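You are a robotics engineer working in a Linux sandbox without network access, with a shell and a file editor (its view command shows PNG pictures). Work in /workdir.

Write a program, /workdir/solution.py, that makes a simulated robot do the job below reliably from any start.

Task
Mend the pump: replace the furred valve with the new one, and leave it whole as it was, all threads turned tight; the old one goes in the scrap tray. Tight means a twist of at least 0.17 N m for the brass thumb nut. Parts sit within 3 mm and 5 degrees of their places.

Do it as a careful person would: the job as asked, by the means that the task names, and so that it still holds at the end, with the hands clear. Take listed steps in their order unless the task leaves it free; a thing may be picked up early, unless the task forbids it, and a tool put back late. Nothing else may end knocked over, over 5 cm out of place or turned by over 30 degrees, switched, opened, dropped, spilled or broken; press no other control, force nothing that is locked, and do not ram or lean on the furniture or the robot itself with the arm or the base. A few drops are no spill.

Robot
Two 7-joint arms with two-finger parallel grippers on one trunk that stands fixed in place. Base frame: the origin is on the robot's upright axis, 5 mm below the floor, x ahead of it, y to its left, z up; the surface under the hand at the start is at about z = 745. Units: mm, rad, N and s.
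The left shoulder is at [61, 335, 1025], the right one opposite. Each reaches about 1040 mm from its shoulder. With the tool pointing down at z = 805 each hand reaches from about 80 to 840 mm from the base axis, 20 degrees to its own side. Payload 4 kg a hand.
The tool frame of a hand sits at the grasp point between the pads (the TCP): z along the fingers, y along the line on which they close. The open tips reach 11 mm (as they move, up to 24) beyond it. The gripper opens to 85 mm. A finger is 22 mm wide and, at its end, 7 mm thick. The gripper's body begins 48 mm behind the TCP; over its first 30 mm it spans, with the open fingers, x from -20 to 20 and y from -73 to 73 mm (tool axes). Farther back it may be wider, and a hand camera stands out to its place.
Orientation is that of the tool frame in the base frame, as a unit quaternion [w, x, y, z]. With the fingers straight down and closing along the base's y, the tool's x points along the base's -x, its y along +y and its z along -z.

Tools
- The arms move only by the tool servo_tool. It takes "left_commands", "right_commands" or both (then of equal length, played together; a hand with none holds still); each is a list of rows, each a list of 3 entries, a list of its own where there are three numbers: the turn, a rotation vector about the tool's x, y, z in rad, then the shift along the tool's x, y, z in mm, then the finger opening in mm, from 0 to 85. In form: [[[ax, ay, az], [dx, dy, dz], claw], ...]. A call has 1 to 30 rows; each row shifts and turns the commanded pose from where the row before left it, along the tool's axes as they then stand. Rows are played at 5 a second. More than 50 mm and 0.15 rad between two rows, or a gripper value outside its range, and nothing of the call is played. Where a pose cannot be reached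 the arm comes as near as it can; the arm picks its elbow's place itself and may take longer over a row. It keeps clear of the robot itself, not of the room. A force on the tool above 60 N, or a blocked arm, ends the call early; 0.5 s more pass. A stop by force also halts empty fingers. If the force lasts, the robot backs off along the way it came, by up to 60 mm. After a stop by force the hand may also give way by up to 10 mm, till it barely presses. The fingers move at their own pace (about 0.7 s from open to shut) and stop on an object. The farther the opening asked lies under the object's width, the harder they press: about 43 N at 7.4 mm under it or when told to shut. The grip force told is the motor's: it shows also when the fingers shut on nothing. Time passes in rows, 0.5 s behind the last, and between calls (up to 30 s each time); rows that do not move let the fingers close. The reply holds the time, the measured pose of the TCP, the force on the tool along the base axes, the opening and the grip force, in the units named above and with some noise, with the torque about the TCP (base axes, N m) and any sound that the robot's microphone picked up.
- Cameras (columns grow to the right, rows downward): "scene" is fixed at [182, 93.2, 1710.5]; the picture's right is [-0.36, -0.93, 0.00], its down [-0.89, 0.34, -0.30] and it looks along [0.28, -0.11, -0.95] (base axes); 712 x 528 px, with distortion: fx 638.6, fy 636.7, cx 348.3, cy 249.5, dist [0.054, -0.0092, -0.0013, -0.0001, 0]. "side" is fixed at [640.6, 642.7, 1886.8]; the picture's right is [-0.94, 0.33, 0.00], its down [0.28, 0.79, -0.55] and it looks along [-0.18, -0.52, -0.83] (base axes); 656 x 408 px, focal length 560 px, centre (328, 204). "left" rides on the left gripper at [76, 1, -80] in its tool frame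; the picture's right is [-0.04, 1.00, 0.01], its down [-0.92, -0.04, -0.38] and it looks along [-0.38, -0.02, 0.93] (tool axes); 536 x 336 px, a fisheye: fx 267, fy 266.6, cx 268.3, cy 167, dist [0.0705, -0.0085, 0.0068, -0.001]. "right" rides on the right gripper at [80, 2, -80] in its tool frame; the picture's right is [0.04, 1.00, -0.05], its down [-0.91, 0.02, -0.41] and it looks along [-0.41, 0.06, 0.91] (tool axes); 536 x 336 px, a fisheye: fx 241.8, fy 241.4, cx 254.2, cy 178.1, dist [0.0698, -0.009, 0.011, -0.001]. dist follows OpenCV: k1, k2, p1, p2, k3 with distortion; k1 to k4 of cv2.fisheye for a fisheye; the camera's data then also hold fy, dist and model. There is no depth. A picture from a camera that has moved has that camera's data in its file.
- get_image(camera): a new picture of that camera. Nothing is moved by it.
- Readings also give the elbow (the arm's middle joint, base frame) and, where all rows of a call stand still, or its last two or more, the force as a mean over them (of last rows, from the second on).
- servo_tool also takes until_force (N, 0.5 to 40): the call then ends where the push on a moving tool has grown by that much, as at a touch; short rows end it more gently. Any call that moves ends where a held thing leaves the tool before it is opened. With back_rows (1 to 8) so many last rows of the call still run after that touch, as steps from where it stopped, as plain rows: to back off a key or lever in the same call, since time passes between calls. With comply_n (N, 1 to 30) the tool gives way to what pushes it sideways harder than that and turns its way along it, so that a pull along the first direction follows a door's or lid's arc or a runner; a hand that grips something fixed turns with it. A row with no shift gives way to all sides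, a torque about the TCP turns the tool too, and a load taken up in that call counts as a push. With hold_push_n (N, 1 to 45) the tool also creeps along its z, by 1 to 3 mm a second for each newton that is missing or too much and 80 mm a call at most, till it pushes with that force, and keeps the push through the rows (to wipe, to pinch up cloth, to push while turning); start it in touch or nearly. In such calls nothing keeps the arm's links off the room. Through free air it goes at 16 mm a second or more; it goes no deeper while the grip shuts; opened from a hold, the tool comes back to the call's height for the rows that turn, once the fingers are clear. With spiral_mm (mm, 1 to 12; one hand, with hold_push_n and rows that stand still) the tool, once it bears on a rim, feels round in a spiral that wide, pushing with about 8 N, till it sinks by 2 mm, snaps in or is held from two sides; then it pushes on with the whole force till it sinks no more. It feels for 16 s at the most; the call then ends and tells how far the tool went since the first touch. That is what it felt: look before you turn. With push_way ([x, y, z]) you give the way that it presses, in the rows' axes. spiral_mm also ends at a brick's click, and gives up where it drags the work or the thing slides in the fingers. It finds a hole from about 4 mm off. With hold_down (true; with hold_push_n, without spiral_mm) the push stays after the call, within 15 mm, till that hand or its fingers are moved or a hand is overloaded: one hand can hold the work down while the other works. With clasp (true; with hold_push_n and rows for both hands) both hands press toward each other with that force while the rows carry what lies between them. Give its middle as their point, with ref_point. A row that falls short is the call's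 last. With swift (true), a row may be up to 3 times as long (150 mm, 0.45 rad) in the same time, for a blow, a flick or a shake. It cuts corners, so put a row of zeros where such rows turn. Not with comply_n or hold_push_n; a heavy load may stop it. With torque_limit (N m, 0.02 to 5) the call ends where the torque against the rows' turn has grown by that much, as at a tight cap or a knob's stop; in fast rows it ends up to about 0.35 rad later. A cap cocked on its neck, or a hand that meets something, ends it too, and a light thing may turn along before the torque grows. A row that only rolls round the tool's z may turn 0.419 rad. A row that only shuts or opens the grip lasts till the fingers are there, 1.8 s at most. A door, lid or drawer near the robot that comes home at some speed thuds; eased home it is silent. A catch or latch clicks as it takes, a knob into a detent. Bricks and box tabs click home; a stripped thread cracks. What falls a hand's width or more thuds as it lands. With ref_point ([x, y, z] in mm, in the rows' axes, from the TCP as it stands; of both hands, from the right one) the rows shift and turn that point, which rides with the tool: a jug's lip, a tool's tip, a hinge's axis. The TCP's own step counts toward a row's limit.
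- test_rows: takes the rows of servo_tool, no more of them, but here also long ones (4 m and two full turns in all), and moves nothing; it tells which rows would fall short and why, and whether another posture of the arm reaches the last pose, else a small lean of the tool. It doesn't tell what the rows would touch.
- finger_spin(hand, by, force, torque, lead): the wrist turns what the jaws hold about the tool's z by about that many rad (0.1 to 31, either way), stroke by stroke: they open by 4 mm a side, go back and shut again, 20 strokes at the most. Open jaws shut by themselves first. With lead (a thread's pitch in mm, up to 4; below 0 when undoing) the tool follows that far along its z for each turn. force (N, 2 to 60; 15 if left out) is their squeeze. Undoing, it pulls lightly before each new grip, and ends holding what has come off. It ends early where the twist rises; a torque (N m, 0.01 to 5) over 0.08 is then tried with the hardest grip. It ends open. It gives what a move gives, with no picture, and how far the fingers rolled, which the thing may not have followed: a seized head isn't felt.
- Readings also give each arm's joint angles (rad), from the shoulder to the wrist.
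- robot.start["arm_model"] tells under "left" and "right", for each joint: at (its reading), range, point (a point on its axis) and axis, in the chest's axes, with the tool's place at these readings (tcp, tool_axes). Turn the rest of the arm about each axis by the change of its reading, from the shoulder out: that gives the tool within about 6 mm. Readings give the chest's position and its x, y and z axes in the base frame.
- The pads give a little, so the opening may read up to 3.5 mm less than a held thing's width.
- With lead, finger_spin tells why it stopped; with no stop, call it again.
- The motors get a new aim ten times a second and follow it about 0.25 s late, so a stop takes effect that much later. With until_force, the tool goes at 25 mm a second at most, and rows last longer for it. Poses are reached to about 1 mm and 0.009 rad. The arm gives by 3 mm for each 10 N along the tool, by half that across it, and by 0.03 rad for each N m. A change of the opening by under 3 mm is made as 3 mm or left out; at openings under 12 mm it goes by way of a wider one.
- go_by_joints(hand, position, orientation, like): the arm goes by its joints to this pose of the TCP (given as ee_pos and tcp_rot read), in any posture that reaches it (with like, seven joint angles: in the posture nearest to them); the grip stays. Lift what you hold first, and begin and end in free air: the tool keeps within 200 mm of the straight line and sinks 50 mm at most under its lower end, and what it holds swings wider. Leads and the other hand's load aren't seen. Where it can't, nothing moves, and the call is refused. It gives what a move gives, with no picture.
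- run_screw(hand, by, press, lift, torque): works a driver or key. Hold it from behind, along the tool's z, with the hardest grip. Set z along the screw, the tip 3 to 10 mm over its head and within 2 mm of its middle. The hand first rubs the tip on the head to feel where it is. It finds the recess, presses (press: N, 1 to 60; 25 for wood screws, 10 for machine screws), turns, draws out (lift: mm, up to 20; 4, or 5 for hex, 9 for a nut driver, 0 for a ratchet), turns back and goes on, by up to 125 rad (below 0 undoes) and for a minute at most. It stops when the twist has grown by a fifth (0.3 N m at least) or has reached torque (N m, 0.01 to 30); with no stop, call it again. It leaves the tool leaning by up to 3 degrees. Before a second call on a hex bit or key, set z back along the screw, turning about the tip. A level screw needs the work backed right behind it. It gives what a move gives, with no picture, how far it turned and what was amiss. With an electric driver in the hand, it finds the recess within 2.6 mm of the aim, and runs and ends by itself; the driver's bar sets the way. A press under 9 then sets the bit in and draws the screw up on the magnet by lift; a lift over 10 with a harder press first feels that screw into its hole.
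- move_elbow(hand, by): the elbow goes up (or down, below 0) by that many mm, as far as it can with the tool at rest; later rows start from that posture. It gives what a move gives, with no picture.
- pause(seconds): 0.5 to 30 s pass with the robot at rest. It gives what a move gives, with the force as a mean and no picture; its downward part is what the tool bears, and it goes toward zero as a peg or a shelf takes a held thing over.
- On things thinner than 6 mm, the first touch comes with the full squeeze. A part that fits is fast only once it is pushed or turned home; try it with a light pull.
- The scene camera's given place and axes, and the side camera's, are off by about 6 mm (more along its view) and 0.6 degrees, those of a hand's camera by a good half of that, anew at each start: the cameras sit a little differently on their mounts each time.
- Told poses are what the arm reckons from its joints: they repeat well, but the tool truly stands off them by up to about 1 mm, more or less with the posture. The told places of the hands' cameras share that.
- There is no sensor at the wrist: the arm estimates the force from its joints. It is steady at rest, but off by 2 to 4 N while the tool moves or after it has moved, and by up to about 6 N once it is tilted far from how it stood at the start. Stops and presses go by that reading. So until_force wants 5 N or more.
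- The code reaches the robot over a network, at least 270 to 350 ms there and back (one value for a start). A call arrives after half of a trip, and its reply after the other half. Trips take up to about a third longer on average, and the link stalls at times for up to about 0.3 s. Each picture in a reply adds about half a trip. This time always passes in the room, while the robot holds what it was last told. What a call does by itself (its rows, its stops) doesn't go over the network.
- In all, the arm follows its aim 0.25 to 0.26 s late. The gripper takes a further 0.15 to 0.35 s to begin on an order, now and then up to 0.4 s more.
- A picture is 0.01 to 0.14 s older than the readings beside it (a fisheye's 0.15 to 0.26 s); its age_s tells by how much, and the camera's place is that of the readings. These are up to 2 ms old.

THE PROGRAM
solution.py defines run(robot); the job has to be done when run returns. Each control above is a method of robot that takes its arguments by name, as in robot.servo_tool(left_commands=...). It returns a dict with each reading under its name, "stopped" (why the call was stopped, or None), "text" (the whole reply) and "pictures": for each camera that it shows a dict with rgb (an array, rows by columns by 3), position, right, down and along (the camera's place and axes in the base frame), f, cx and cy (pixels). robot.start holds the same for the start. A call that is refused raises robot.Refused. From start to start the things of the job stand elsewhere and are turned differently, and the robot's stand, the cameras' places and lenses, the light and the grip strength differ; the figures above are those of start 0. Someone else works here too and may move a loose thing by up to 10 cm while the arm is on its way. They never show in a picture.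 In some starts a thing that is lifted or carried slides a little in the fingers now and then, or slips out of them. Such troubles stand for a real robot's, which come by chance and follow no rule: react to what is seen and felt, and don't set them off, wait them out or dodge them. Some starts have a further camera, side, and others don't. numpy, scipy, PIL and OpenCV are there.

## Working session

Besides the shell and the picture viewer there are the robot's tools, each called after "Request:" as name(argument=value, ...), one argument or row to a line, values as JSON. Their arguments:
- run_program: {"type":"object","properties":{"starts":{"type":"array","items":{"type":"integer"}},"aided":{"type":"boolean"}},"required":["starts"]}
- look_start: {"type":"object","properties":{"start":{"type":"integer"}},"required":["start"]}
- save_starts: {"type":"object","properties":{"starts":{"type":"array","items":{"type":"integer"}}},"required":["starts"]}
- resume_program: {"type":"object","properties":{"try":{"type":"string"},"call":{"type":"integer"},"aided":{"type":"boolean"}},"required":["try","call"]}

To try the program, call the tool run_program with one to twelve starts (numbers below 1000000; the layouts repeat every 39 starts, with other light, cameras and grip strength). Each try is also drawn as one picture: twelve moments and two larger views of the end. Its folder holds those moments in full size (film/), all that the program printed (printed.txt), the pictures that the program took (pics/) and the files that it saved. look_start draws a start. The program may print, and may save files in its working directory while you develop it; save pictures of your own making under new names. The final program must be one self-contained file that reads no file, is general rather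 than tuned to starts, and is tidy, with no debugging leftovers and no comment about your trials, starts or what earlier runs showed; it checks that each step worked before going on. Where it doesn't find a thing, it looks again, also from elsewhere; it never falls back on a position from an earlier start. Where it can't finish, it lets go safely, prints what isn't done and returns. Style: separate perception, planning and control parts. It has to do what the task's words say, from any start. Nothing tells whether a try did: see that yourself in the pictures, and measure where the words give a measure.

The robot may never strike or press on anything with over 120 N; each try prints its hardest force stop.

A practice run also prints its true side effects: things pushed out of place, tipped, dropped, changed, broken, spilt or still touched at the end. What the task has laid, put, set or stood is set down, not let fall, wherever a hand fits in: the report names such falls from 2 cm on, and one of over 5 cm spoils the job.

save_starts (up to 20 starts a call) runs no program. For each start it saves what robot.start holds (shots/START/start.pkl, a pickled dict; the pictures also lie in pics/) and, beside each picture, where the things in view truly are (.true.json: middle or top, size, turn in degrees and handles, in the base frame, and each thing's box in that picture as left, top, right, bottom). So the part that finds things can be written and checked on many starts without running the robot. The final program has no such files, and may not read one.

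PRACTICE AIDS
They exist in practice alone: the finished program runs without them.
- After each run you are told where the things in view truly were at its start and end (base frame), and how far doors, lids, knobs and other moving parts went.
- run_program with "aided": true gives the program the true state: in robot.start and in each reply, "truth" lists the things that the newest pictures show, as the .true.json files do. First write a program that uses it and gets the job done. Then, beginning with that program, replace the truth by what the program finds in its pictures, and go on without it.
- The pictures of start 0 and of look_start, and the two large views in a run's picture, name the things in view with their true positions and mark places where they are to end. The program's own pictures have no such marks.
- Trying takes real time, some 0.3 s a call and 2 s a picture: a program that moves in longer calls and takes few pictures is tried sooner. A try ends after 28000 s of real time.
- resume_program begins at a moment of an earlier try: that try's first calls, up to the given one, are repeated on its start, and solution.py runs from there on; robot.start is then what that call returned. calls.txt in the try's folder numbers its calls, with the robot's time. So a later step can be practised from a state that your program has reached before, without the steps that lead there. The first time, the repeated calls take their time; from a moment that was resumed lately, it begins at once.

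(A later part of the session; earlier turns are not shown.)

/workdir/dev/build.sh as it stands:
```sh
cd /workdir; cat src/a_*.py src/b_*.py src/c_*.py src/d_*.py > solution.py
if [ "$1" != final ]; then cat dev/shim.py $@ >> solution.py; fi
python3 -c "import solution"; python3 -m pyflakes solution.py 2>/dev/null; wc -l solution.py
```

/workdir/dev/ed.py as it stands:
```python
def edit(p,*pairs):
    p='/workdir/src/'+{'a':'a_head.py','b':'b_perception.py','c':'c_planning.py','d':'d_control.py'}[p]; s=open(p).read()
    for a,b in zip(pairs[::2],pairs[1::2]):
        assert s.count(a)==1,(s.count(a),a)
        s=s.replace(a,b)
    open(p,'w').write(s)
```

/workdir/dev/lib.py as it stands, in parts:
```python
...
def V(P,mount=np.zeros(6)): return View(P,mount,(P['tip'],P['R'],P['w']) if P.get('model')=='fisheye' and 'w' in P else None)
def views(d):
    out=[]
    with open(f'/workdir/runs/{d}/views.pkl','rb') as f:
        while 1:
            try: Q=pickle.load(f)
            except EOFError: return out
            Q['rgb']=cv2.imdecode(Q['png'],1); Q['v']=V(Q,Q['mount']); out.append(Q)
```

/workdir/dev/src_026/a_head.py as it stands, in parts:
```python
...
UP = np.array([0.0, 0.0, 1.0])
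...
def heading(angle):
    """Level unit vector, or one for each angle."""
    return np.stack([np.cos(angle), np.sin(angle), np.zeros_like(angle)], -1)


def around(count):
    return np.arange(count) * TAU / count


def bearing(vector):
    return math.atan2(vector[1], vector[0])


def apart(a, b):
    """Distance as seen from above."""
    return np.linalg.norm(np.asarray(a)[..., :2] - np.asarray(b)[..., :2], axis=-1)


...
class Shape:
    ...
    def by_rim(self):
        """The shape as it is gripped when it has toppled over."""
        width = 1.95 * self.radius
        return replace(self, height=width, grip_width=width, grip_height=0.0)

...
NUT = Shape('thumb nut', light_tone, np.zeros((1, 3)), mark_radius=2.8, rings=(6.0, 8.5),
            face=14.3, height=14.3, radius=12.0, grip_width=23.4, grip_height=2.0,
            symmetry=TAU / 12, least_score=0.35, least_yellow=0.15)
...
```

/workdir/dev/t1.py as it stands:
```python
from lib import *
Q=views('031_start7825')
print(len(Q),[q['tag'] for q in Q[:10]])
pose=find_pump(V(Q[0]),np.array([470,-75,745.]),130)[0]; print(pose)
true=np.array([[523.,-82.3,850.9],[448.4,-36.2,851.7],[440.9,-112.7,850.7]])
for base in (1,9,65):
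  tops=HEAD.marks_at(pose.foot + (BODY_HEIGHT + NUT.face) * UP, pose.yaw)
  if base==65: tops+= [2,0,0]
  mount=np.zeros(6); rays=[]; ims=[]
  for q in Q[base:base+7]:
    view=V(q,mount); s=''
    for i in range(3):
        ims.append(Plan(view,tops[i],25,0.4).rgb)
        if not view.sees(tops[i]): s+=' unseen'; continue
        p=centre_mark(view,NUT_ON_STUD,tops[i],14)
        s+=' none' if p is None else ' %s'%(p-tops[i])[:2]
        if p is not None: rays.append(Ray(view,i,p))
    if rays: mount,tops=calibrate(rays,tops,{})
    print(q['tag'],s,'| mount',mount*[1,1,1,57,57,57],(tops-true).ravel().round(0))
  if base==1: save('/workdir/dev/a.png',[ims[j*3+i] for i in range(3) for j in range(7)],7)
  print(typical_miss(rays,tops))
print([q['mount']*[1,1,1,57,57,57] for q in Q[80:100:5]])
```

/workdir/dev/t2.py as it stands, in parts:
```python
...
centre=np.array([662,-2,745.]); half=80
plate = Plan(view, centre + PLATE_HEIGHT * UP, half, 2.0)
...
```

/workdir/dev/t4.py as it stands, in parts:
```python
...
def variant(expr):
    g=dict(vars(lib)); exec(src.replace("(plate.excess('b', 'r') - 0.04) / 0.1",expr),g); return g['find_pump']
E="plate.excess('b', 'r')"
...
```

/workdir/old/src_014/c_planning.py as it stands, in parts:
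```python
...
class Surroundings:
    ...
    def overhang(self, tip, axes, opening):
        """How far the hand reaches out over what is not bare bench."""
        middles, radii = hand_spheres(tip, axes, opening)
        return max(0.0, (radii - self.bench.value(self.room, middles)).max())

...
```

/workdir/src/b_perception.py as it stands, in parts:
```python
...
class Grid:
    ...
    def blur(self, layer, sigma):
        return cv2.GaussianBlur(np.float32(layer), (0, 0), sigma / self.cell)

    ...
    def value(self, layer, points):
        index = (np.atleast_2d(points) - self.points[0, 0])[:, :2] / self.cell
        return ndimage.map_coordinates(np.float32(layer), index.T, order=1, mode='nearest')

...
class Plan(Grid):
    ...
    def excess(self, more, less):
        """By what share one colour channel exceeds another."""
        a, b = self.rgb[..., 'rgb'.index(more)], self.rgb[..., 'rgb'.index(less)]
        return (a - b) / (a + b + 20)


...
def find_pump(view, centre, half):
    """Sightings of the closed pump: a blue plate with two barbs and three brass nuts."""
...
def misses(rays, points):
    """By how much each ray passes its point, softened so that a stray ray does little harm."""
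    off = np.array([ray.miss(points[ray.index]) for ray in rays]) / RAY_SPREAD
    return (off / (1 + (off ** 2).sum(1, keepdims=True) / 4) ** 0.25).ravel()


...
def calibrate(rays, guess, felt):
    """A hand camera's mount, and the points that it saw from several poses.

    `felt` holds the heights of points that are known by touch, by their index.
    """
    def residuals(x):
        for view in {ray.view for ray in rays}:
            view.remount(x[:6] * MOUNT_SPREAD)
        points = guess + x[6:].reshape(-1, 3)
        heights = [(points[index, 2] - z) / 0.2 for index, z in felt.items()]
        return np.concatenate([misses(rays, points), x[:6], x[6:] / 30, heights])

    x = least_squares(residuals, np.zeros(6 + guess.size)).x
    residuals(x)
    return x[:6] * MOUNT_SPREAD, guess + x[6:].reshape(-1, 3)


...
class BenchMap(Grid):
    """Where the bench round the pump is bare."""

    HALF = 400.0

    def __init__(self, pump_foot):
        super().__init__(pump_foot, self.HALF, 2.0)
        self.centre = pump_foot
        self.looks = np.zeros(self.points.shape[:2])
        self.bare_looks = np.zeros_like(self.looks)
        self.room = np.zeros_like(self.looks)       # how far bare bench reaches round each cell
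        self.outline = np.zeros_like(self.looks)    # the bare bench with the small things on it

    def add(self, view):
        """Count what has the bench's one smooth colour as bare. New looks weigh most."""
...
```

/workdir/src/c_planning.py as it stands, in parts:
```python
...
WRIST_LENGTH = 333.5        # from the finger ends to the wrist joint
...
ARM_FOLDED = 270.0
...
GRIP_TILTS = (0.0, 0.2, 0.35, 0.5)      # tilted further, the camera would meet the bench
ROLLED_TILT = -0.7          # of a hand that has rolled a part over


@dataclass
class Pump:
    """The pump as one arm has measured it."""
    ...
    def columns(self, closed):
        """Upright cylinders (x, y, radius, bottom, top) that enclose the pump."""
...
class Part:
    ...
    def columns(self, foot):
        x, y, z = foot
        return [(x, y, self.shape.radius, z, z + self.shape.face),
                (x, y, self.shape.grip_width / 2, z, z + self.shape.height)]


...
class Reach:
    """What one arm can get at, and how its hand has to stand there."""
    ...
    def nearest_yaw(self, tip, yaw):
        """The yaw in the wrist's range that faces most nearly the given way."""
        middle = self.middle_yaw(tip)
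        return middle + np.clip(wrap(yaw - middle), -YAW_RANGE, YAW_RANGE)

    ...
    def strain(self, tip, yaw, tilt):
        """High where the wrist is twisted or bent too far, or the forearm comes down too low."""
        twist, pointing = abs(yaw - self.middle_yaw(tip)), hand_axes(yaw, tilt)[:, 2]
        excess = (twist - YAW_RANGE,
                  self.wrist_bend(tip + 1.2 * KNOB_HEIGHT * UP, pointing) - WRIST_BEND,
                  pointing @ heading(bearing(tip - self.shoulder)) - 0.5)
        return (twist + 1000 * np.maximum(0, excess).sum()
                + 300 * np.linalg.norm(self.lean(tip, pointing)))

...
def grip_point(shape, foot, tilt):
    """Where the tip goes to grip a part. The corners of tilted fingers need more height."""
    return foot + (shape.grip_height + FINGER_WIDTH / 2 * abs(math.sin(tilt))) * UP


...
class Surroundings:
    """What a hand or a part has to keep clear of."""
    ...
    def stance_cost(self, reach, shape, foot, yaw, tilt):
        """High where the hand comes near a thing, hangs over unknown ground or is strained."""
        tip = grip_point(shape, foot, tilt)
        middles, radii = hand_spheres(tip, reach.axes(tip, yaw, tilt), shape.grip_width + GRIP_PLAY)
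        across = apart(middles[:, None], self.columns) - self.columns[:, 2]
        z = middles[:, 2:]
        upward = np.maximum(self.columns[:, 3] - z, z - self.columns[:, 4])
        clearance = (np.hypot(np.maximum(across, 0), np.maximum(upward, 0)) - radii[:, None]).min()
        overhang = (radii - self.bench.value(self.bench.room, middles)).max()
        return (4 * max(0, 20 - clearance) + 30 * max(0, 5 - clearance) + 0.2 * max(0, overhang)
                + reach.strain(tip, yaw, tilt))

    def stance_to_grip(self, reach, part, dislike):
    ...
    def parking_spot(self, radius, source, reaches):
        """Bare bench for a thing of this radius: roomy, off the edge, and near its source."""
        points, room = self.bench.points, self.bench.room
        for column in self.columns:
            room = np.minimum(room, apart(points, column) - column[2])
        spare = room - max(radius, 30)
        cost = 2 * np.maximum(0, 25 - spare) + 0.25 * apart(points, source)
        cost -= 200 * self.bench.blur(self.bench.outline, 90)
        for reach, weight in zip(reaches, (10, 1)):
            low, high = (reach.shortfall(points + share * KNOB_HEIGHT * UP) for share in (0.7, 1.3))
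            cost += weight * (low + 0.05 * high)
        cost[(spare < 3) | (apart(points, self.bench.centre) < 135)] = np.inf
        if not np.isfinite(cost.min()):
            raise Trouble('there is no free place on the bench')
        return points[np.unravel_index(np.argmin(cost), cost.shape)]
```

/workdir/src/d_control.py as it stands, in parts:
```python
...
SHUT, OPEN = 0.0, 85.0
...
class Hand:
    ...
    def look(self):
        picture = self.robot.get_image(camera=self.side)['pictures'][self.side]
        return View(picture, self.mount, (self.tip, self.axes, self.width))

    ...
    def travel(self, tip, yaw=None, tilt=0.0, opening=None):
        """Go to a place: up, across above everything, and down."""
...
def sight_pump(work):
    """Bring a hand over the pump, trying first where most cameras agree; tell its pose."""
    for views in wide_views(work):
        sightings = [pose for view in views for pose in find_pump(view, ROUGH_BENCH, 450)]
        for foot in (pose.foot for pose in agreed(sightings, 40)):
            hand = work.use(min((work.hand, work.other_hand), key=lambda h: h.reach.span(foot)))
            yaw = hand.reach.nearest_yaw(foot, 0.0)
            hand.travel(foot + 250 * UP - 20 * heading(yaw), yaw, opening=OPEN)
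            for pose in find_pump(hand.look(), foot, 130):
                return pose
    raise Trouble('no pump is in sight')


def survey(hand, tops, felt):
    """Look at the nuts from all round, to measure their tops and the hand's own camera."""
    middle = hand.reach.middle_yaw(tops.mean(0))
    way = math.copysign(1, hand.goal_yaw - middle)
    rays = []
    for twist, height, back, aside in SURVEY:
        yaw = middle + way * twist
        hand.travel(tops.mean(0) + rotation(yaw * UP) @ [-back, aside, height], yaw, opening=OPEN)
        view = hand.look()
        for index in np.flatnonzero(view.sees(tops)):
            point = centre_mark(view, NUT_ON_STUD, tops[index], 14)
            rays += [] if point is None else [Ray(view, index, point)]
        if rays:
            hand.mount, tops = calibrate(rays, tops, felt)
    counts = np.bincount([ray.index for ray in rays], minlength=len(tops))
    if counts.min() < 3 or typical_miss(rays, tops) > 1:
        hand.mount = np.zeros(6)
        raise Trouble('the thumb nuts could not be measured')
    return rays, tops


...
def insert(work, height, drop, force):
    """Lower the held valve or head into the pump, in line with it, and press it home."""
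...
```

```bash
cd /workdir && cp -r src dev/src_031 && python3 - <<'E'
import sys; sys.path.insert(0,'/workdir/dev')
from ed import edit
edit('b',"(plate.excess('b', 'r') - 0.04) / 0.1","(plate.excess('b', 'r') - 0.02) / 0.08",
'''    `felt` holds the heights of points that are known by touch, by their index.
''','''    The guess may be far off as a whole, but has about the right shape.
    `felt` holds the heights of points that are known by touch, by their index.
''',
'''        points = guess + x[6:].reshape(-1, 3)
        heights = [(points[index, 2] - z) / 0.2 for index, z in felt.items()]
        return np.concatenate([misses(rays, points), x[:6], x[6:] / 30, heights])
''','''        shifts = x[6:].reshape(-1, 3)
        points, warp = guess + shifts, (shifts - shifts.mean(0)).ravel()
        heights = [(points[index, 2] - z) / 0.2 for index, z in felt.items()]
        return np.concatenate([misses(rays, points), x[:6], x[6:] / 30, warp / 5, heights])
''')
edit('d',"tops[index], 14)","tops[index], 22)",
'''            yaw = hand.reach.nearest_yaw(foot, 0.0)
            hand.travel(foot + 250 * UP - 20 * heading(yaw), yaw, opening=OPEN)
            for pose in find_pump(hand.look(), foot, 130):
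                return pose
''','''            for yaw in (hand.reach.nearest_yaw(foot, way) for way in around(3)):
                hand.travel(foot + 250 * UP - 20 * heading(yaw), yaw, opening=OPEN)
                for pose in find_pump(hand.look(), foot, 130):
                    return pose
''')
edit('c','''        """High where the wrist is twisted or bent too far, or the forearm comes down too low."""
''','''        """High where wrist or elbow are near their stops, or the forearm comes down too low."""
''',
'''                  pointing @ heading(bearing(tip - self.shoulder)) - 0.5)
''','''                  1 - np.linalg.norm(tip - WRIST_LENGTH * pointing - self.shoulder) / ARM_FOLDED,
                  pointing @ heading(bearing(tip - self.shoulder)) - 0.5)
''',
'''        overhang = (radii - self.bench.value(self.bench.room, middles)).max()
        return (4 * max(0, 20 - clearance) + 30 * max(0, 5 - clearance) + 0.2 * max(0, overhang)
                + reach.strain(tip, yaw, tilt))
''','''        overhang = np.maximum(0, radii - self.bench.value(self.bench.room, middles))
        depth = np.maximum(0, self.bench.centre[2] + CLUTTER_HEIGHT + radii - middles[:, 2])
        return (4 * max(0, 20 - clearance) + 30 * max(0, 5 - clearance) + 0.2 * overhang.max()
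                + 1.5 * np.minimum(overhang, depth).max() + reach.strain(tip, yaw, tilt))
''',
'''ROLLED_TILT = -0.7          # of a hand that has rolled a part over
''','''ROLLED_TILT = -0.7          # of a hand that has rolled a part over
CLUTTER_HEIGHT = 95.0       # of what may stand where the bench is not known to be bare
''',
'''        cost = 2 * np.maximum(0, 25 - spare) + 0.25 * apart(points, source)
        cost -= 200 * self.bench.blur(self.bench.outline, 90)
''','''        cost = 2 * np.maximum(0, 25 - spare) + 50 * np.maximum(0, 3 - spare)
        cost += 0.25 * apart(points, source) - 200 * self.bench.blur(self.bench.outline, 90)
''',
"cost[(spare < 3) |","cost[(spare < -BenchMap.MARGIN) |")
edit('b','''    HALF = 400.0
''','''    HALF = 400.0
    MARGIN = 7.0    # by about this much it keeps off the edges of things
''')
E
awk 'length>100{print FILENAME": "FNR}' src/*.py
cd dev; cat > t7.py <<'E'
from lib import *
Q=views('031_start7825')
pump=[q for q in Q if q['pump']][0]['pump']
B=BenchMap(pump['foot'])
S_=[q for q in Q if q['tag']=='survey'][-14:-7]
for q in S_: B.add(V(q,S_[-1]['mount']))
for q in [q for q in Q if q['tag']=='choose_spot'][:7]: B.add(q['v'])
P=Pump(**pump); su=Surroundings(B,P.columns(True)); r=Reach('right')
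foot=np.array([286.2,-436.6,730.3]); sh=NUT.by_rim()
for yaw in (-2.65,-5.78):
    print(yaw,[(t,round(su.stance_cost(r,sh,foot,yaw,t)-150*t),round(r.strain(grip_point(sh,foot,t),yaw,t))) for t in GRIP_TILTS])
print(B.value(B.room,np.array([[355,-425,0],[374,-469,0],[330,-410,0],[400,-380,0.]])))
E
python3 t7.py; sed -i 's/tops\[i\],14)/tops[i],22)/' t1.py; python3 t1.py | cut -c1-170 | head -11
```

```text
-2.65 [(0.0, 115, 64), (0.2, 20, 1), (0.35, 7, 1), (0.5, -12, 1)]
-5.78 [(0.0, 120, 65), (0.2, 225, 185), (0.35, 269, 238), (0.5, 287, 251)]
[-28.98 -35.4   -7.2   27.71]
534 ['sight_pump', 'survey', 'survey', 'survey', 'survey', 'survey', 'survey', 'survey', 'sight_pump', 'survey']
Pose(foot=array([460., -75., 745.]), yaw=6.195919036865234, tilt=0.0, score=0.7868540287017822)
survey  [-5.02 -0.96] [ 1.9  -3.77] [1.26 2.78] | mount [ 0.02  0.04 -0.46 -0.01  0.   -0.01] [-12.   2.   3.  -9.   0.   3.  -9.   4.   4.]
survey  [3.79 7.81] [5.51 7.12] [5.87 8.63] | mount [-2.08  3.05  1.   -0.15 -0.03  0.02] [  0.   0. -10.  -0.   1. -10.  -1.   0.  -9.]
survey  [0.41 0.38] [0.57 0.09] [0.94 0.43] | mount [-1.49  3.97  1.99 -0.11 -0.18  0.05] [ 0.  0. -9.  0.  0. -9. -0.  0. -8.]
survey  [-0.12 -0.63] [-0.33 -0.68] [ 0.15 -0.44] | mount [-2.11  4.61  2.28 -0.12 -0.04  0.06] [-0.  0. -7.  0. -0. -7. -0.  0. -7.]
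survey  [ 0.83 -0.29] [ 0.49 -0.13] [0.99 0.05] | mount [-1.96  4.76  1.99 -0.21 -0.04 -0.15] [-0.  0. -6.  0. -0. -6.  0.  0. -6.]
survey  [-0.84 -0.06] [-0.63 -0.16] [-0.39 -0.12] | mount [-2.69  4.77  1.34 -0.22  0.13 -0.28] [-0.  0. -6. -0. -0. -6.  0.  0. -6.]
survey  unseen [-0.22  0.21] [-0.23  0.1 ] | mount [-2.75  4.77  1.2  -0.21  0.13 -0.18] [-0.  0. -6. -0. -0. -6.  0.  0. -6.]
0.16911974279219005
survey  [-5.1  -0.76] [ 1.93 -3.48] [1.19 2.93] | mount [ 0.01  0.04 -0.45 -0.01  0.   -0.01] [-12.   2.   3.  -9.   0.   3.  -9.   4.   4.]
```

```bash
cd /workdir && python3 - <<'E'
import sys; sys.path.insert(0,'/workdir/dev')
from ed import edit
edit('c','''        overhang = np.maximum(0, radii - self.bench.value(self.bench.room, middles))
        depth = np.maximum(0, self.bench.centre[2] + CLUTTER_HEIGHT + radii - middles[:, 2])
        return (4 * max(0, 20 - clearance) + 30 * max(0, 5 - clearance) + 0.2 * overhang.max()
                + 1.5 * np.minimum(overhang, depth).max() + reach.strain(tip, yaw, tilt))
''','''        overhang = np.maximum(0, radii - self.bench.value(self.bench.room, middles))
        depth = np.maximum(0, self.bench.centre[2] + CLUTTER_HEIGHT + radii - middles[:, 2])
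        in_clutter = np.minimum(overhang, depth) * (across.min(1) > 50)
        return (4 * max(0, 20 - clearance) + 30 * max(0, 5 - clearance) + 0.2 * overhang.max()
                + 8 * abs(tilt) * in_clutter.max() + reach.strain(tip, yaw, tilt))
''')
E
cd dev; python3 t7.py; cat x7.py; cat drop.py
```

```text
-2.65 [(0.0, 75, 64), (0.2, 22, 1), (0.35, 45, 1), (0.5, 72, 1)]
-5.78 [(0.0, 81, 65), (0.2, 228, 185), (0.35, 319, 238), (0.5, 424, 251)]
[-28.98 -35.4   -7.2   27.71]
# nut put in awkward places, then fetched as a fallen part
def _state(w,part,r=90):
    h=w.hand
    h.hover(part.pose.foot)
    return [(t['centre'],t['tilt']) for t in w.robot.get_image(camera=h.side)['truth'] if t['name']=='brass thumb nut' and apart(t['centre'],part.pose.foot)<r and apart(t['centre'],w.pump.studs[1:]).min()>5]
ATTEMPTS=5
def _run(robot):
    rng=np.random.default_rng(int(robot.start['left_ee_pos'][0]*100))
    w=Work(robot)
    for st in STEPS[:4]: attempt(w,free_hand,st.action)
    nut=w.nuts[0]; f=w.pump.foot
    for kind in ('out','in','base'):
        def place(w):
            locate_tray(w); t=w.tray; R=rotation(t.yaw*UP)
            if kind=='base': opts=[(f+56*heading(a)+4*UP,a+math.pi,0.5) for a in around(12)]
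            else:
                d=17 if kind=='out' else -22
                opts=[(at_height(t.foot,f[2]+4*(kind=='in'))+R@(heading(a)*((62,49.5)[k%2]+d)+rng.uniform(-20,20)*heading(a+math.pi/2)),t.yaw+a+b,0.0) for k,a in enumerate(around(4)) for b in (0,math.pi)]
            fetch(w,nut,f if kind=='base' else t.foot); h=w.hand; S=w.surroundings(nut)
            opts=[(p,h.reach.middle_yaw(p)+wrap(y-h.reach.middle_yaw(p)),ti) for p,y,ti in opts]
            p,y,ti=min(opts,key=lambda o:S.stance_cost(h.reach,nut.shape,*o))
            if ti: park(w); locate(w,nut); st=S.stance_to_roll_over(h.reach,nut,around(12)); pick_up(w,nut,*st); ti=st[1]
            h.travel(p+45*UP-(25*heading(y) if ti else 0),y,ti); h.approach(p+(h.hold.height+2)*UP); h.move(Leg(opening=h.width+5),bound=True); h.hold=None
            h.move(Leg(to=p+45*UP-(25*heading(y) if ti else 0),pace=10))
            nut.note_fall(at_height(p,f[2])); print(kind,p.round(),end=' ')
        def back(w):
            fetch(w,nut,w.pump.studs[0]); nut.spot=None; park(w)
        if attempt(w,free_hand,place):
            ok=attempt(w,free_hand,back); print('RESULT',ok,_state(w,nut,30))
            if not ok: break
    withdraw(w)
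_rng=None; _plan={}
_play=Hand.play
def _play2(self,legs,**stop):
    hold=self.hold
    if hold and not stop and not hold.part.fitted and _in.stack()[2].function=='travel' and _in.stack()[3].function in('set_down','insert','start_thread','hover') and _want(hold.part):
        rows=[row for leg in legs for row in self.rows_for(leg)][:30]
        k=int(_rng.integers(1,max(2,len(rows)-4)))
        rows=rows[:k]+[[a,b,self.width+14] for a,b,_ in rows[k:k+2]]+[[[0,0,0],[0,0,0],self.width+14]]
        self.robot.servo_tool(**{self.side+'_commands':rows})
        self.reply=self.robot.servo_tool(**{self.side+'_commands':[[[0,0,0],[0,0,0],0]]})
        nm={'thumb nut':'brass thumb nut','new valve':'valve'}.get(hold.part.shape.name,hold.part.shape.name)
        T={}
        for cam in ['scene',self.side]+['side']*('side' in self.robot.start['pictures']):
            for t in self.robot.get_image(camera=cam)['truth']:
                if t['name']==nm: T[tuple(t['centre'])]=t
        f=self.pump.foot
        print('DROP',nm,k,len(rows),'r%.0f z%.0f'%(apart(self.tip,f),self.tip[2]-f[2]),['d%.0f r%.0f z%.0f t%d'%(apart(t['centre'],self.tip),apart(t['centre'],f),t['centre'][2]-f[2],t['tilt']) for t in T.values() if nm[0]!='b' or not any(np.linalg.norm(np.array(t['centre'])-c)<4 for c in _known+[s-7*UP for s in self.pump.studs])])
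        _known.extend(np.array(c) for c in T)
        _w('DROP',list(T.values()))
        return ''
    return _play(self,legs,**stop)
_known=[]
Hand.play=_play2
```

```bash
cd /workdir && awk 'length>100{print FILENAME": "FNR}' src/*.py; sh dev/build.sh
```

```text
1886 solution.py
```

Request:
run_program(
  starts=[7825,11734,11736,11737,11700,11701,11702,11703,11704,11705,11706,11707],
)

```text
start 7825: the program ran to its end; ended at 1052 s after 364 calls; force stops 0; side effects: none; picture: runs/032_start7825/film.png
truly, at the start (base frame, mm): valve middle [528.0, 55.0, 742.0], turned -21.0 degrees; pump head middle [483.0, -78.0, 845.0], turned -96.0 degrees; brass thumb nut middle [522.0, -82.0, 844.0], turned -96.0 degrees; brass thumb nut middle [447.0, -36.0, 844.0], turned -177.0 degrees; brass thumb nut middle [440.0, -112.0, 844.0], turned -96.0 degrees; pump scrap top [595.0, -89.0, 734.0], turned -107.0 degrees; spacer tube middle [355.0, -425.0, 776.0], turned -67.0 degrees; spacer tube middle [374.0, -469.0, 776.0], turned -67.0 degrees; spacer tube middle [393.0, -513.0, 776.0], turned -67.0 degrees; vent dome middle [511.0, -460.0, 751.0], turned -106.0 degrees; sealing washer middle [291.0, -376.0, 734.0], turned -87.0 degrees; spacer holder middle [374.0, -469.0, 743.0], turned -67.0 degrees; sealing washer middle [324.0, -519.0, 734.0], turned -72.0 degrees; sealing washer middle [275.0, -500.0, 734.0], turned -142.0 degrees; scrap tray middle [595.0, -89.0, 742.0], turned -107.0 degrees; leaflet middle [779.0, -184.0, 873.0], turned -95.0 degrees
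truly, at the end (base frame, mm): valve middle [473.0, -77.0, 829.0], turned -36.0 degrees; pump head middle [483.0, -78.0, 845.0], turned -96.0 degrees; brass thumb nut middle [522.0, -82.0, 844.0], turned -4.0 degrees; brass thumb nut middle [447.0, -36.0, 844.0], turned 50.0 degrees; brass thumb nut middle [440.0, -112.0, 844.0], turned 72.0 degrees; furred valve middle [596.0, -87.0, 745.0], turned -116.0 degrees; pump scrap top [595.0, -89.0, 734.0], turned -107.0 degrees; spacer tube middle [393.0, -513.0, 776.0], turned -67.0 degrees; spacer tube middle [374.0, -469.0, 776.0], turned -67.0 degrees; spacer tube middle [355.0, -425.0, 776.0], turned -67.0 degrees; vent base middle [467.0, -685.0, 779.0], turned -64.0 degrees; thumb nut middle [316.0, -571.0, 738.0], turned -139.0 degrees; vent dome middle [511.0, -460.0, 751.0], turned -106.0 degrees; spacer holder middle [374.0, -469.0, 743.0], turned -67.0 degrees; sealing washer middle [324.0, -519.0, 734.0], turned -72.0 degrees; sealing washer middle [275.0, -500.0, 734.0], turned -142.0 degrees
Setback: the thumb nut slipped out of the fingers.
The pump is mended.
real 1203 s, clock 1052, calls 364

start 11734: the program ran to its end; ended at 1186 s after 420 calls; force stops 0; side effects: none; picture: runs/032_start11734/film.png
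truly, at the start (base frame, mm): valve middle [383.0, 11.0, 744.0], turned 170.0 degrees; pump head middle [460.0, -144.0, 844.0], turned -99.0 degrees; brass thumb nut middle [498.0, -150.0, 844.0], turned -8.0 degrees; brass thumb nut middle [428.0, -101.0, 843.0], turned -99.0 degrees; brass thumb nut middle [417.0, -174.0, 844.0], turned 173.0 degrees; pump scrap top [585.0, -120.0, 736.0], turned -109.0 degrees; spacer tube middle [400.0, -446.0, 778.0], turned -127.0 degrees; spacer tube middle [372.0, -484.0, 778.0], turned -127.0 degrees; vent dome middle [529.0, -478.0, 751.0], turned -100.0 degrees; spacer tube middle [344.0, -522.0, 778.0], turned -127.0 degrees; spacer holder middle [372.0, -484.0, 745.0], turned -127.0 degrees; sealing washer middle [278.0, -469.0, 737.0], turned -55.0 degrees; leaflet middle [765.0, -181.0, 859.0], turned -96.0 degrees; scrap tray middle [585.0, -120.0, 745.0], turned -109.0 degrees; sealing washer middle [305.0, -589.0, 737.0], turned -79.0 degrees; sealing washer middle [243.0, -580.0, 737.0], turned -133.0 degrees
truly, at the end (base frame, mm): valve middle [452.0, -142.0, 828.0], turned 141.0 degrees; pump head middle [460.0, -144.0, 844.0], turned -100.0 degrees; brass thumb nut middle [498.0, -150.0, 843.0], turned 95.0 degrees; brass thumb nut middle [428.0, -101.0, 843.0], turned -59.0 degrees; brass thumb nut middle [417.0, -174.0, 843.0], turned -40.0 degrees; furred valve middle [584.0, -121.0, 748.0], turned -99.0 degrees; pump scrap top [585.0, -120.0, 736.0], turned -109.0 degrees; spacer tube middle [344.0, -522.0, 778.0], turned -127.0 degrees; spacer tube middle [372.0, -484.0, 778.0], turned -127.0 degrees; spacer tube middle [400.0, -446.0, 778.0], turned -127.0 degrees; spacer holder middle [372.0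, -484.0, 745.0], turned -127.0 degrees; vent dome middle [529.0, -478.0, 751.0], turned -100.0 degrees; sealing washer middle [305.0, -589.0, 737.0], turned -79.0 degrees; vent base middle [428.0, -723.0, 781.0], turned -132.0 degrees; sealing washer middle [243.0, -580.0, 737.0], turned -133.0 degrees; sealing washer middle [278.0, -469.0, 737.0], turned -55.0 degrees
Setback: the pump head did not go home.
Setback: the pump head has shifted in the fingers.
Setback: the pump head slipped out of the fingers.
The pump is mended.
real 1362 s, clock 1185, calls 420

start 11736: the program ran to its end; ended at 1299 s after 398 calls; force stops 0; side effects: none; picture: runs/032_start11736/film.png
truly, at the start (base frame, mm): valve middle [560.0, 128.0, 751.0], turned -127.0 degrees; pump head middle [665.0, -8.0, 854.0], turned -97.0 degrees; brass thumb nut middle [704.0, -13.0, 854.0], turned -159.0 degrees; brass thumb nut middle [630.0, 35.0, 854.0], turned -51.0 degrees; brass thumb nut middle [621.0, -41.0, 853.0], turned -97.0 degrees; pump scrap top [584.0, -113.0, 743.0], turned -144.0 degrees; spacer tube middle [553.0, -263.0, 787.0], turned -112.0 degrees; spacer tube middle [535.0, -309.0, 787.0], turned -112.0 degrees; spacer tube middle [516.0, -354.0, 787.0], turned -112.0 degrees; sealing washer middle [465.0, -326.0, 744.0], turned -96.0 degrees; spacer holder middle [535.0, -309.0, 752.0], turned -112.0 degrees; scrap tray middle [584.0, -113.0, 751.0], turned -144.0 degrees; sealing washer middle [454.0, -430.0, 744.0], turned -123.0 degrees; vent dome middle [701.0, -311.0, 760.0], turned -110.0 degrees
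truly, at the end (base frame, mm): valve middle [656.0, -7.0, 838.0], turned -157.0 degrees; pump head middle [665.0, -8.0, 854.0], turned -97.0 degrees; brass thumb nut middle [704.0, -13.0, 853.0], turned -2.0 degrees; brass thumb nut middle [630.0, 35.0, 853.0], turned 23.0 degrees; brass thumb nut middle [621.0, -41.0, 853.0], turned 50.0 degrees; furred valve middle [584.0, -115.0, 755.0], turned -127.0 degrees; pump scrap top [584.0, -113.0, 743.0], turned -144.0 degrees; thumb nut middle [465.0, -571.0, 747.0], turned -136.0 degrees; sealing washer middle [509.0, -506.0, 744.0], turned -136.0 degrees; sealing washer middle [454.0, -430.0, 744.0], turned -123.0 degrees; spacer tube middle [516.0, -354.0, 787.0], turned -112.0 degrees; vent base middle [648.0, -597.0, 788.0], turned -138.0 degrees; spacer tube middle [535.0, -309.0, 787.0], turned -112.0 degrees; fan wheel middle [533.0, -819.0, 750.0], turned -97.0 degrees; sealing washer middle [465.0, -326.0, 744.0], turned -96.0 degrees; spacer holder middle [535.0, -309.0, 752.0], turned -112.0 degrees
Setback: the thumb nut is no longer where it was.
The pump is mended.
real 1447 s, clock 1299, calls 398

start 11737: the program ran to its end; ended at 1122 s after 359 calls; force stops 0; side effects: none; picture: runs/032_start11737/film.png
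truly, at the start (base frame, mm): valve middle [428.0, -78.0, 759.0], turned 35.0 degrees; pump head middle [494.0, 27.0, 864.0], turned -77.0 degrees; brass thumb nut middle [533.0, 36.0, 865.0], turned -71.0 degrees; brass thumb nut middle [447.0, 56.0, 864.0], turned 58.0 degrees; brass thumb nut middle [464.0, -20.0, 864.0], turned -12.0 degrees; pump scrap top [595.0, 34.0, 751.0], turned -168.0 degrees; spacer tube middle [489.0, -274.0, 793.0], turned -75.0 degrees; spacer tube middle [502.0, -320.0, 793.0], turned -75.0 degrees; spacer tube middle [514.0, -366.0, 793.0], turned -75.0 degrees; spacer holder middle [502.0, -320.0, 760.0], turned -75.0 degrees; sealing washer middle [424.0, -378.0, 752.0], turned -82.0 degrees; sealing washer middle [417.0, -428.0, 752.0], turned -51.0 degrees; vent dome middle [691.0, -280.0, 767.0], turned -58.0 degrees; scrap tray middle [595.0, 34.0, 759.0], turned -168.0 degrees; sealing washer middle [480.0, -462.0, 752.0], turned -36.0 degrees
truly, at the end (base frame, mm): valve middle [485.0, 25.0, 847.0], turned 43.0 degrees; pump head middle [495.0, 27.0, 864.0], turned -77.0 degrees; brass thumb nut middle [533.0, 36.0, 863.0], turned 133.0 degrees; brass thumb nut middle [447.0, 56.0, 863.0], turned -159.0 degrees; brass thumb nut middle [464.0, -20.0, 863.0], turned 123.0 degrees; furred valve middle [594.0, 33.0, 763.0], turned -67.0 degrees; pump scrap top [595.0, 34.0, 751.0], turned -168.0 degrees; thumb nut middle [528.0, -533.0, 755.0], turned -26.0 degrees; sealing washer middle [480.0, -462.0, 752.0], turned -36.0 degrees; sealing washer middle [417.0, -428.0, 752.0], turned -51.0 degrees; spacer tube middle [514.0, -366.0, 793.0], turned -75.0 degrees; sealing washer middle [424.0, -378.0, 752.0], turned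 -82.0 degrees; spacer tube middle [502.0, -320.0, 793.0], turned -75.0 degrees; white plug middle [653.0, 489.0, 754.0], turned -77.0 degrees; vent base middle [697.0, -536.0, 796.0], turned -101.0 degrees; spacer holder middle [502.0, -320.0, 760.0], turned -75.0 degrees
The pump is mended.
real 1245 s, clock 1122, calls 359

start 11700: the program ran to its end; ended at 1250 s after 410 calls; force stops 0; side effects: none; picture: runs/032_start11700/film.png
truly, at the start (base frame, mm): valve middle [534.0, 131.0, 757.0], turned 55.0 degrees; pump head middle [454.0, 16.0, 859.0], turned -93.0 degrees; brass thumb nut middle [493.0, 14.0, 858.0], turned -93.0 degrees; brass thumb nut middle [417.0, 56.0, 858.0], turned -93.0 degrees; brass thumb nut middle [413.0, -20.0, 858.0], turned -93.0 degrees; pump scrap top [435.0, -149.0, 749.0], turned -77.0 degrees; spacer tube middle [341.0, -281.0, 793.0], turned -83.0 degrees; spacer tube middle [347.0, -330.0, 793.0], turned -83.0 degrees; spacer tube middle [353.0, -379.0, 793.0], turned -83.0 degrees; scrap tray middle [435.0, -149.0, 757.0], turned -77.0 degrees; vent dome middle [561.0, -373.0, 764.0], turned -111.0 degrees; spacer holder middle [347.0, -330.0, 758.0], turned -83.0 degrees; sealing washer middle [284.0, -320.0, 749.0], turned -80.0 degrees; sealing washer middle [350.0, -454.0, 749.0], turned -68.0 degrees; sealing washer middle [271.0, -434.0, 749.0], turned -59.0 degrees; vent base middle [484.0, -573.0, 794.0], turned -95.0 degrees
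truly, at the end (base frame, mm): valve middle [445.0, 16.0, 843.0], turned 27.0 degrees; pump head middle [454.0, 15.0, 859.0], turned -93.0 degrees; brass thumb nut middle [493.0, 14.0, 858.0], turned 122.0 degrees; brass thumb nut middle [417.0, 56.0, 858.0], turned 116.0 degrees; brass thumb nut middle [413.0, -20.0, 858.0], turned 136.0 degrees; furred valve middle [436.0, -149.0, 760.0], turned -93.0 degrees; pump scrap top [435.0, -149.0, 749.0], turned -77.0 degrees; vent base middle [484.0, -573.0, 794.0], turned -95.0 degrees; spacer tube middle [353.0, -379.0, 793.0], turned -83.0 degrees; sealing washer middle [350.0, -454.0, 749.0], turned -68.0 degrees; fly screen middle [497.0, -788.0, 782.0], turned -49.0 degrees; thumb nut middle [254.0, -518.0, 753.0], turned -44.0 degrees; spacer tube middle [347.0, -330.0, 793.0], turned -83.0 degrees; sealing washer middle [271.0, -434.0, 749.0], turned -59.0 degrees; fan wheel middle [381.0, -803.0, 755.0], turned -93.0 degrees; vent dome middle [561.0, -373.0, 764.0], turned -111.0 degrees
Setback: the thumb nut is no longer where it was.
The pump is mended.
real 1366 s, clock 1250, calls 410

start 11701: the program ran to its end; ended at 1070 s after 355 calls; force stops 0; side effects: none; picture: runs/032_start11701/film.png
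truly, at the start (base frame, mm): valve middle [573.0, 77.0, 752.0], turned 8.0 degrees; pump head middle [425.0, 36.0, 855.0], turned -87.0 degrees; brass thumb nut middle [464.0, 38.0, 854.0], turned 125.0 degrees; brass thumb nut middle [383.0, 72.0, 854.0], turned 112.0 degrees; brass thumb nut middle [388.0, -5.0, 855.0], turned 177.0 degrees; pump scrap top [396.0, -80.0, 744.0], turned 81.0 degrees; spacer tube middle [361.0, -228.0, 791.0], turned -88.0 degrees; spacer tube middle [363.0, -282.0, 791.0], turned -88.0 degrees; scrap tray middle [396.0, -80.0, 752.0], turned 81.0 degrees; spacer tube middle [365.0, -335.0, 791.0], turned -88.0 degrees; vent dome middle [557.0, -267.0, 760.0], turned -103.0 degrees; spacer holder middle [363.0, -282.0, 754.0], turned -88.0 degrees; sealing washer middle [288.0, -326.0, 744.0], turned -45.0 degrees
truly, at the end (base frame, mm): valve middle [416.0, 35.0, 838.0], turned 34.0 degrees; pump head middle [425.0, 35.0, 855.0], turned -87.0 degrees; brass thumb nut middle [464.0, 38.0, 853.0], turned 62.0 degrees; brass thumb nut middle [383.0, 72.0, 853.0], turned 36.0 degrees; brass thumb nut middle [388.0, -5.0, 853.0], turned 163.0 degrees; furred valve middle [395.0, -79.0, 755.0], turned -87.0 degrees; pump scrap top [396.0, -80.0, 744.0], turned 81.0 degrees; vent base middle [523.0, -588.0, 788.0], turned -66.0 degrees; thumb nut middle [338.0, -488.0, 747.0], turned -139.0 degrees; fly screen middle [550.0, -779.0, 779.0], turned -64.0 degrees; sealing washer middle [331.0, -427.0, 744.0], turned -35.0 degrees; spacer tube middle [365.0, -335.0, 791.0], turned -88.0 degrees; fan wheel middle [438.0, -786.0, 750.0], turned -87.0 degrees; sealing washer middle [275.0, -451.0, 744.0], turned -28.0 degrees; white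 plug middle [657.0, 465.0, 746.0], turned -87.0 degrees; spacer tube middle [363.0, -282.0, 791.0], turned -88.0 degrees
The pump is mended.
real 1232 s, clock 1070, calls 355

start 11702: the program ran to its end; ended at 1126 s after 372 calls; force stops 0; side effects: none; picture: runs/032_start11702/film.png
truly, at the start (base frame, mm): valve middle [469.0, 100.0, 759.0], turned -46.0 degrees; pump head middle [504.0, -45.0, 860.0], turned -104.0 degrees; brass thumb nut middle [542.0, -55.0, 860.0], turned -61.0 degrees; brass thumb nut middle [476.0, 1.0, 861.0], turned -121.0 degrees; brass thumb nut middle [458.0, -73.0, 860.0], turned -52.0 degrees; pump scrap top [619.0, -118.0, 751.0], turned -69.0 degrees; spacer tube middle [390.0, -316.0, 797.0], turned -119.0 degrees; spacer tube middle [365.0, -361.0, 797.0], turned -119.0 degrees; spacer tube middle [340.0, -406.0, 797.0], turned -119.0 degrees; spacer holder middle [365.0, -361.0, 761.0], turned -119.0 degrees; vent dome middle [527.0, -411.0, 766.0], turned -127.0 degrees; sealing washer middle [241.0, -365.0, 751.0], turned -87.0 degrees
truly, at the end (base frame, mm): valve middle [496.0, -43.0, 844.0], turned -44.0 degrees; pump head middle [504.0, -45.0, 860.0], turned -104.0 degrees; brass thumb nut middle [542.0, -55.0, 859.0], turned -87.0 degrees; brass thumb nut middle [476.0, 1.0, 859.0], turned 14.0 degrees; brass thumb nut middle [458.0, -73.0, 859.0], turned -56.0 degrees; furred valve middle [618.0, -118.0, 763.0], turned -104.0 degrees; pump scrap top [619.0, -118.0, 751.0], turned -69.0 degrees; vent base middle [375.0, -651.0, 796.0], turned -158.0 degrees; spacer tube middle [340.0, -406.0, 797.0], turned -119.0 degrees; spacer tube middle [365.0, -361.0, 797.0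], turned -119.0 degrees; vent dome middle [527.0, -411.0, 766.0], turned -127.0 degrees; leaflet middle [695.0, -698.0, 877.0], turned -115.0 degrees; spacer tube middle [390.0, -316.0, 797.0], turned -119.0 degrees; spacer holder middle [365.0, -361.0, 761.0], turned -119.0 degrees; sealing washer middle [263.0, -422.0, 751.0], turned -105.0 degrees; fly screen middle [393.0, -844.0, 782.0], turned -142.0 degrees
The pump is mended.
real 1224 s, clock 1126, calls 372

start 11703: the program ran to its end; ended at 1150 s after 387 calls; force stops 0; side effects: none; picture: runs/032_start11703/film.png
truly, at the start (base frame, mm): valve middle [652.0, 82.0, 753.0], turned 160.0 degrees; pump head middle [553.0, 87.0, 854.0], turned -85.0 degrees; brass thumb nut middle [591.0, 91.0, 855.0], turned -137.0 degrees; brass thumb nut middle [510.0, 121.0, 854.0], turned 124.0 degrees; brass thumb nut middle [518.0, 46.0, 853.0], turned -85.0 degrees; pump scrap top [567.0, -60.0, 745.0], turned -93.0 degrees; spacer tube middle [511.0, -241.0, 790.0], turned -81.0 degrees; spacer tube middle [519.0, -292.0, 790.0], turned -81.0 degrees; scrap tray middle [567.0, -60.0, 753.0], turned -93.0 degrees; spacer tube middle [527.0, -342.0, 790.0], turned -81.0 degrees; spacer holder middle [519.0, -292.0, 754.0], turned -81.0 degrees; sealing washer middle [410.0, -318.0, 745.0], turned -96.0 degrees; sealing washer middle [444.0, -350.0, 745.0], turned -85.0 degrees; vent dome middle [685.0, -247.0, 761.0], turned -67.0 degrees
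truly, at the end (base frame, mm): valve middle [544.0, 86.0, 838.0], turned 155.0 degrees; pump head middle [553.0, 87.0, 854.0], turned -85.0 degrees; brass thumb nut middle [591.0, 91.0, 853.0], turned -175.0 degrees; brass thumb nut middle [510.0, 121.0, 853.0], turned 73.0 degrees; brass thumb nut middle [518.0, 46.0, 853.0], turned 108.0 degrees; furred valve middle [567.0, -61.0, 756.0], turned -85.0 degrees; pump scrap top [567.0, -60.0, 745.0], turned -93.0 degrees; thumb nut middle [465.0, -521.0, 748.0], turned -93.0 degrees; sealing washer middle [489.0, -416.0, 745.0], turned -85.0 degrees; vent base middle [605.0, -507.0, 790.0], turned -31.0 degrees; spacer tube middle [527.0, -342.0, 790.0], turned -81.0 degrees; fan wheel middle [596.0, -733.0, 752.0], turned -85.0 degrees; sealing washer middle [444.0, -350.0, 745.0], turned -85.0 degrees; spacer tube middle [519.0, -292.0, 790.0], turned -81.0 degrees; sealing washer middle [410.0, -318.0, 745.0], turned -96.0 degrees; spacer holder middle [519.0, -292.0, 754.0], turned -81.0 degrees
Setback: the fingers missed the new valve.
The pump is mended.
real 1267 s, clock 1150, calls 387

start 11704: the program ran to its end; ended at 1270 s after 403 calls; force stops 0; side effects: none; picture: runs/032_start11704/film.png
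truly, at the start (base frame, mm): valve middle [445.0, 138.0, 748.0], turned -22.0 degrees; pump head middle [504.0, -4.0, 851.0], turned -52.0 degrees; brass thumb nut middle [535.0, 20.0, 851.0], turned 6.0 degrees; brass thumb nut middle [450.0, 2.0, 851.0], turned 56.0 degrees; brass thumb nut middle [497.0, -58.0, 851.0], turned -87.0 degrees; pump scrap top [589.0, -115.0, 741.0], turned -40.0 degrees; spacer tube middle [629.0, -346.0, 789.0], turned -18.0 degrees; scrap tray middle [589.0, -115.0, 749.0], turned -40.0 degrees
truly, at the end (base frame, mm): valve middle [497.0, -10.0, 834.0], turned -52.0 degrees; pump head middle [504.0, -4.0, 851.0], turned -52.0 degrees; brass thumb nut middle [535.0, 20.0, 849.0], turned 18.0 degrees; brass thumb nut middle [450.0, 2.0, 849.0], turned 126.0 degrees; brass thumb nut middle [497.0, -58.0, 849.0], turned 36.0 degrees; furred valve middle [587.0, -115.0, 752.0], turned -58.0 degrees; pump scrap top [589.0, -115.0, 741.0], turned -40.0 degrees; white plug middle [453.0, 481.0, 743.0], turned -52.0 degrees; red plug middle [496.0, 426.0, 743.0], turned -52.0 degrees; sealing washer middle [634.0, -464.0, 741.0], turned -31.0 degrees; sealing washer middle [603.0, -408.0, 741.0], turned -22.0 degrees; spacer tube middle [629.0, -346.0, 789.0], turned -18.0 degrees; spacer tube middle [680.0, -362.0, 789.0], turned -18.0 degrees
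Setback: the pump head slipped out of the fingers.
The pump is mended.
real 1354 s, clock 1270, calls 403

start 11705: the program ran to its end; ended at 1245 s after 402 calls; force stops 0; side effects: none; picture: runs/032_start11705/film.png
truly, at the start (base frame, mm): valve middle [370.0, 76.0, 745.0], turned 179.0 degrees; pump head middle [471.0, -47.0, 849.0], turned -84.0 degrees; brass thumb nut middle [510.0, -43.0, 847.0], turned -84.0 degrees; brass thumb nut middle [428.0, -13.0, 847.0], turned -84.0 degrees; brass thumb nut middle [436.0, -90.0, 849.0], turned 97.0 degrees; pump scrap top [486.0, -183.0, 737.0], turned -93.0 degrees; spacer tube middle [396.0, -420.0, 780.0], turned -45.0 degrees; scrap tray middle [486.0, -183.0, 745.0], turned -93.0 degrees; spacer tube middle [431.0, -454.0, 780.0], turned -45.0 degrees; sealing washer middle [348.0, -379.0, 737.0], turned -88.0 degrees; spacer tube middle [465.0, -489.0, 780.0], turned -45.0 degrees; spacer holder middle [431.0, -454.0, 746.0], turned -45.0 degrees; sealing washer middle [343.0, -465.0, 737.0], turned -88.0 degrees
truly, at the end (base frame, mm): valve middle [462.0, -48.0, 832.0], turned 156.0 degrees; pump head middle [471.0, -47.0, 849.0], turned -84.0 degrees; brass thumb nut middle [510.0, -43.0, 847.0], turned 175.0 degrees; brass thumb nut middle [428.0, -13.0, 847.0], turned 155.0 degrees; brass thumb nut middle [436.0, -90.0, 847.0], turned -161.0 degrees; furred valve middle [485.0, -183.0, 749.0], turned -84.0 degrees; pump scrap top [486.0, -183.0, 737.0], turned -93.0 degrees; spacer tube middle [465.0, -489.0, 780.0], turned -45.0 degrees; spacer tube middle [431.0, -454.0, 780.0], turned -45.0 degrees; thumb nut middle [416.0, -567.0, 740.0], turned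 -101.0 degrees; spacer tube middle [396.0, -420.0, 780.0], turned -45.0 degrees; sealing washer middle [381.0, -508.0, 737.0], turned -89.0 degrees; spacer holder middle [431.0, -454.0, 746.0], turned -45.0 degrees; vent base middle [562.0, -648.0, 782.0], turned -114.0 degrees; sealing washer middle [343.0, -465.0, 737.0], turned -88.0 degrees; sealing washer middle [348.0, -379.0, 737.0], turned -88.0 degrees
The pump is mended.
real 1394 s, clock 1245, calls 402

start 11706: the program ran to its end; ended at 1122 s after 358 calls; force stops 0; side effects: none; picture: runs/032_start11706/film.png
truly, at the start (base frame, mm): valve middle [428.0, 21.0, 750.0], turned -141.0 degrees; pump head middle [495.0, -59.0, 852.0], turned -99.0 degrees; brass thumb nut middle [533.0, -65.0, 851.0], turned -99.0 degrees; brass thumb nut middle [463.0, -15.0, 851.0], turned -99.0 degrees; brass thumb nut middle [451.0, -90.0, 851.0], turned -99.0 degrees; pump scrap top [584.0, -171.0, 743.0], turned 131.0 degrees; spacer tube middle [373.0, -404.0, 786.0], turned -96.0 degrees; scrap tray middle [584.0, -171.0, 751.0], turned 131.0 degrees; spacer tube middle [368.0, -453.0, 786.0], turned -96.0 degrees; sealing washer middle [275.0, -352.0, 743.0], turned -125.0 degrees; vent dome middle [557.0, -429.0, 758.0], turned -55.0 degrees; spacer tube middle [362.0, -501.0, 786.0], turned -96.0 degrees; spacer holder middle [368.0, -453.0, 751.0], turned -96.0 degrees
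truly, at the end (base frame, mm): valve middle [486.0, -57.0, 836.0], turned -159.0 degrees; pump head middle [495.0, -59.0, 852.0], turned -99.0 degrees; brass thumb nut middle [533.0, -65.0, 851.0], turned 140.0 degrees; brass thumb nut middle [463.0, -15.0, 851.0], turned 136.0 degrees; brass thumb nut middle [451.0, -90.0, 851.0], turned 129.0 degrees; furred valve middle [589.0, -168.0, 754.0], turned -99.0 degrees; pump scrap top [584.0, -171.0, 743.0], turned 131.0 degrees; spacer tube middle [362.0, -501.0, 786.0], turned -96.0 degrees; spacer tube middle [368.0, -453.0, 786.0], turned -96.0 degrees; vent base middle [465.0, -626.0, 787.0], turned -137.0 degrees; spacer tube middle [373.0, -404.0, 786.0], turned -96.0 degrees; thumb nut middle [309.0, -626.0, 746.0], turned -66.0 degrees; sealing washer middle [312.0, -549.0, 743.0], turned -70.0 degrees; spacer holder middle [368.0, -453.0, 751.0], turned -96.0 degrees; vent dome middle [557.0, -429.0, 758.0], turned -55.0 degrees; sealing washer middle [310.0, -435.0, 743.0], turned -57.0 degrees
The pump is mended.
real 1291 s, clock 1122, calls 358

start 11707: the program ran to its end; ended at 1127 s after 360 calls; force stops 0; side effects: none; picture: runs/032_start11707/film.png
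truly, at the start (base frame, mm): valve middle [347.0, -7.0, 746.0], turned 179.0 degrees; pump head middle [483.0, -138.0, 846.0], turned -98.0 degrees; brass thumb nut middle [520.0, -143.0, 846.0], turned 122.0 degrees; brass thumb nut middle [451.0, -95.0, 847.0], turned -78.0 degrees; brass thumb nut middle [440.0, -169.0, 845.0], turned -98.0 degrees; pump scrap top [410.0, -286.0, 739.0], turned -62.0 degrees; spacer tube middle [354.0, -437.0, 786.0], turned -97.0 degrees; spacer tube middle [347.0, -490.0, 786.0], turned -97.0 degrees; vent dome middle [506.0, -464.0, 757.0], turned -125.0 degrees; spacer tube middle [341.0, -542.0, 786.0], turned -97.0 degrees; spacer holder middle [347.0, -490.0, 749.0], turned -97.0 degrees; scrap tray middle [410.0, -286.0, 747.0], turned -62.0 degrees; sealing washer middle [256.0, -481.0, 739.0], turned -111.0 degrees; sealing washer middle [256.0, -547.0, 739.0], turned -76.0 degrees; sealing washer middle [306.0, -625.0, 739.0], turned -74.0 degrees; leaflet middle [796.0, -257.0, 866.0], turned -96.0 degrees
truly, at the end (base frame, mm): valve middle [474.0, -136.0, 830.0], turned -158.0 degrees; pump head middle [483.0, -138.0, 846.0], turned -98.0 degrees; brass thumb nut middle [520.0, -143.0, 845.0], turned -72.0 degrees; brass thumb nut middle [451.0, -95.0, 845.0], turned 74.0 degrees; brass thumb nut middle [440.0, -169.0, 845.0], turned 7.0 degrees; furred valve middle [410.0, -286.0, 750.0], turned -98.0 degrees; pump scrap top [410.0, -286.0, 739.0], turned -62.0 degrees; spacer tube middle [341.0, -542.0, 786.0], turned -97.0 degrees; spacer tube middle [347.0, -490.0, 786.0], turned -97.0 degrees; spacer tube middle [354.0, -437.0, 786.0], turned -97.0 degrees; vent dome middle [506.0, -464.0, 757.0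], turned -125.0 degrees; spacer holder middle [347.0, -490.0, 749.0], turned -97.0 degrees; sealing washer middle [306.0, -625.0, 739.0], turned -74.0 degrees; vent base middle [467.0, -718.0, 784.0], turned -157.0 degrees; sealing washer middle [256.0, -547.0, 739.0], turned -76.0 degrees; sealing washer middle [256.0, -481.0, 739.0], turned -111.0 degrees
The pump is mended.
real 1312 s, clock 1126, calls 360
```

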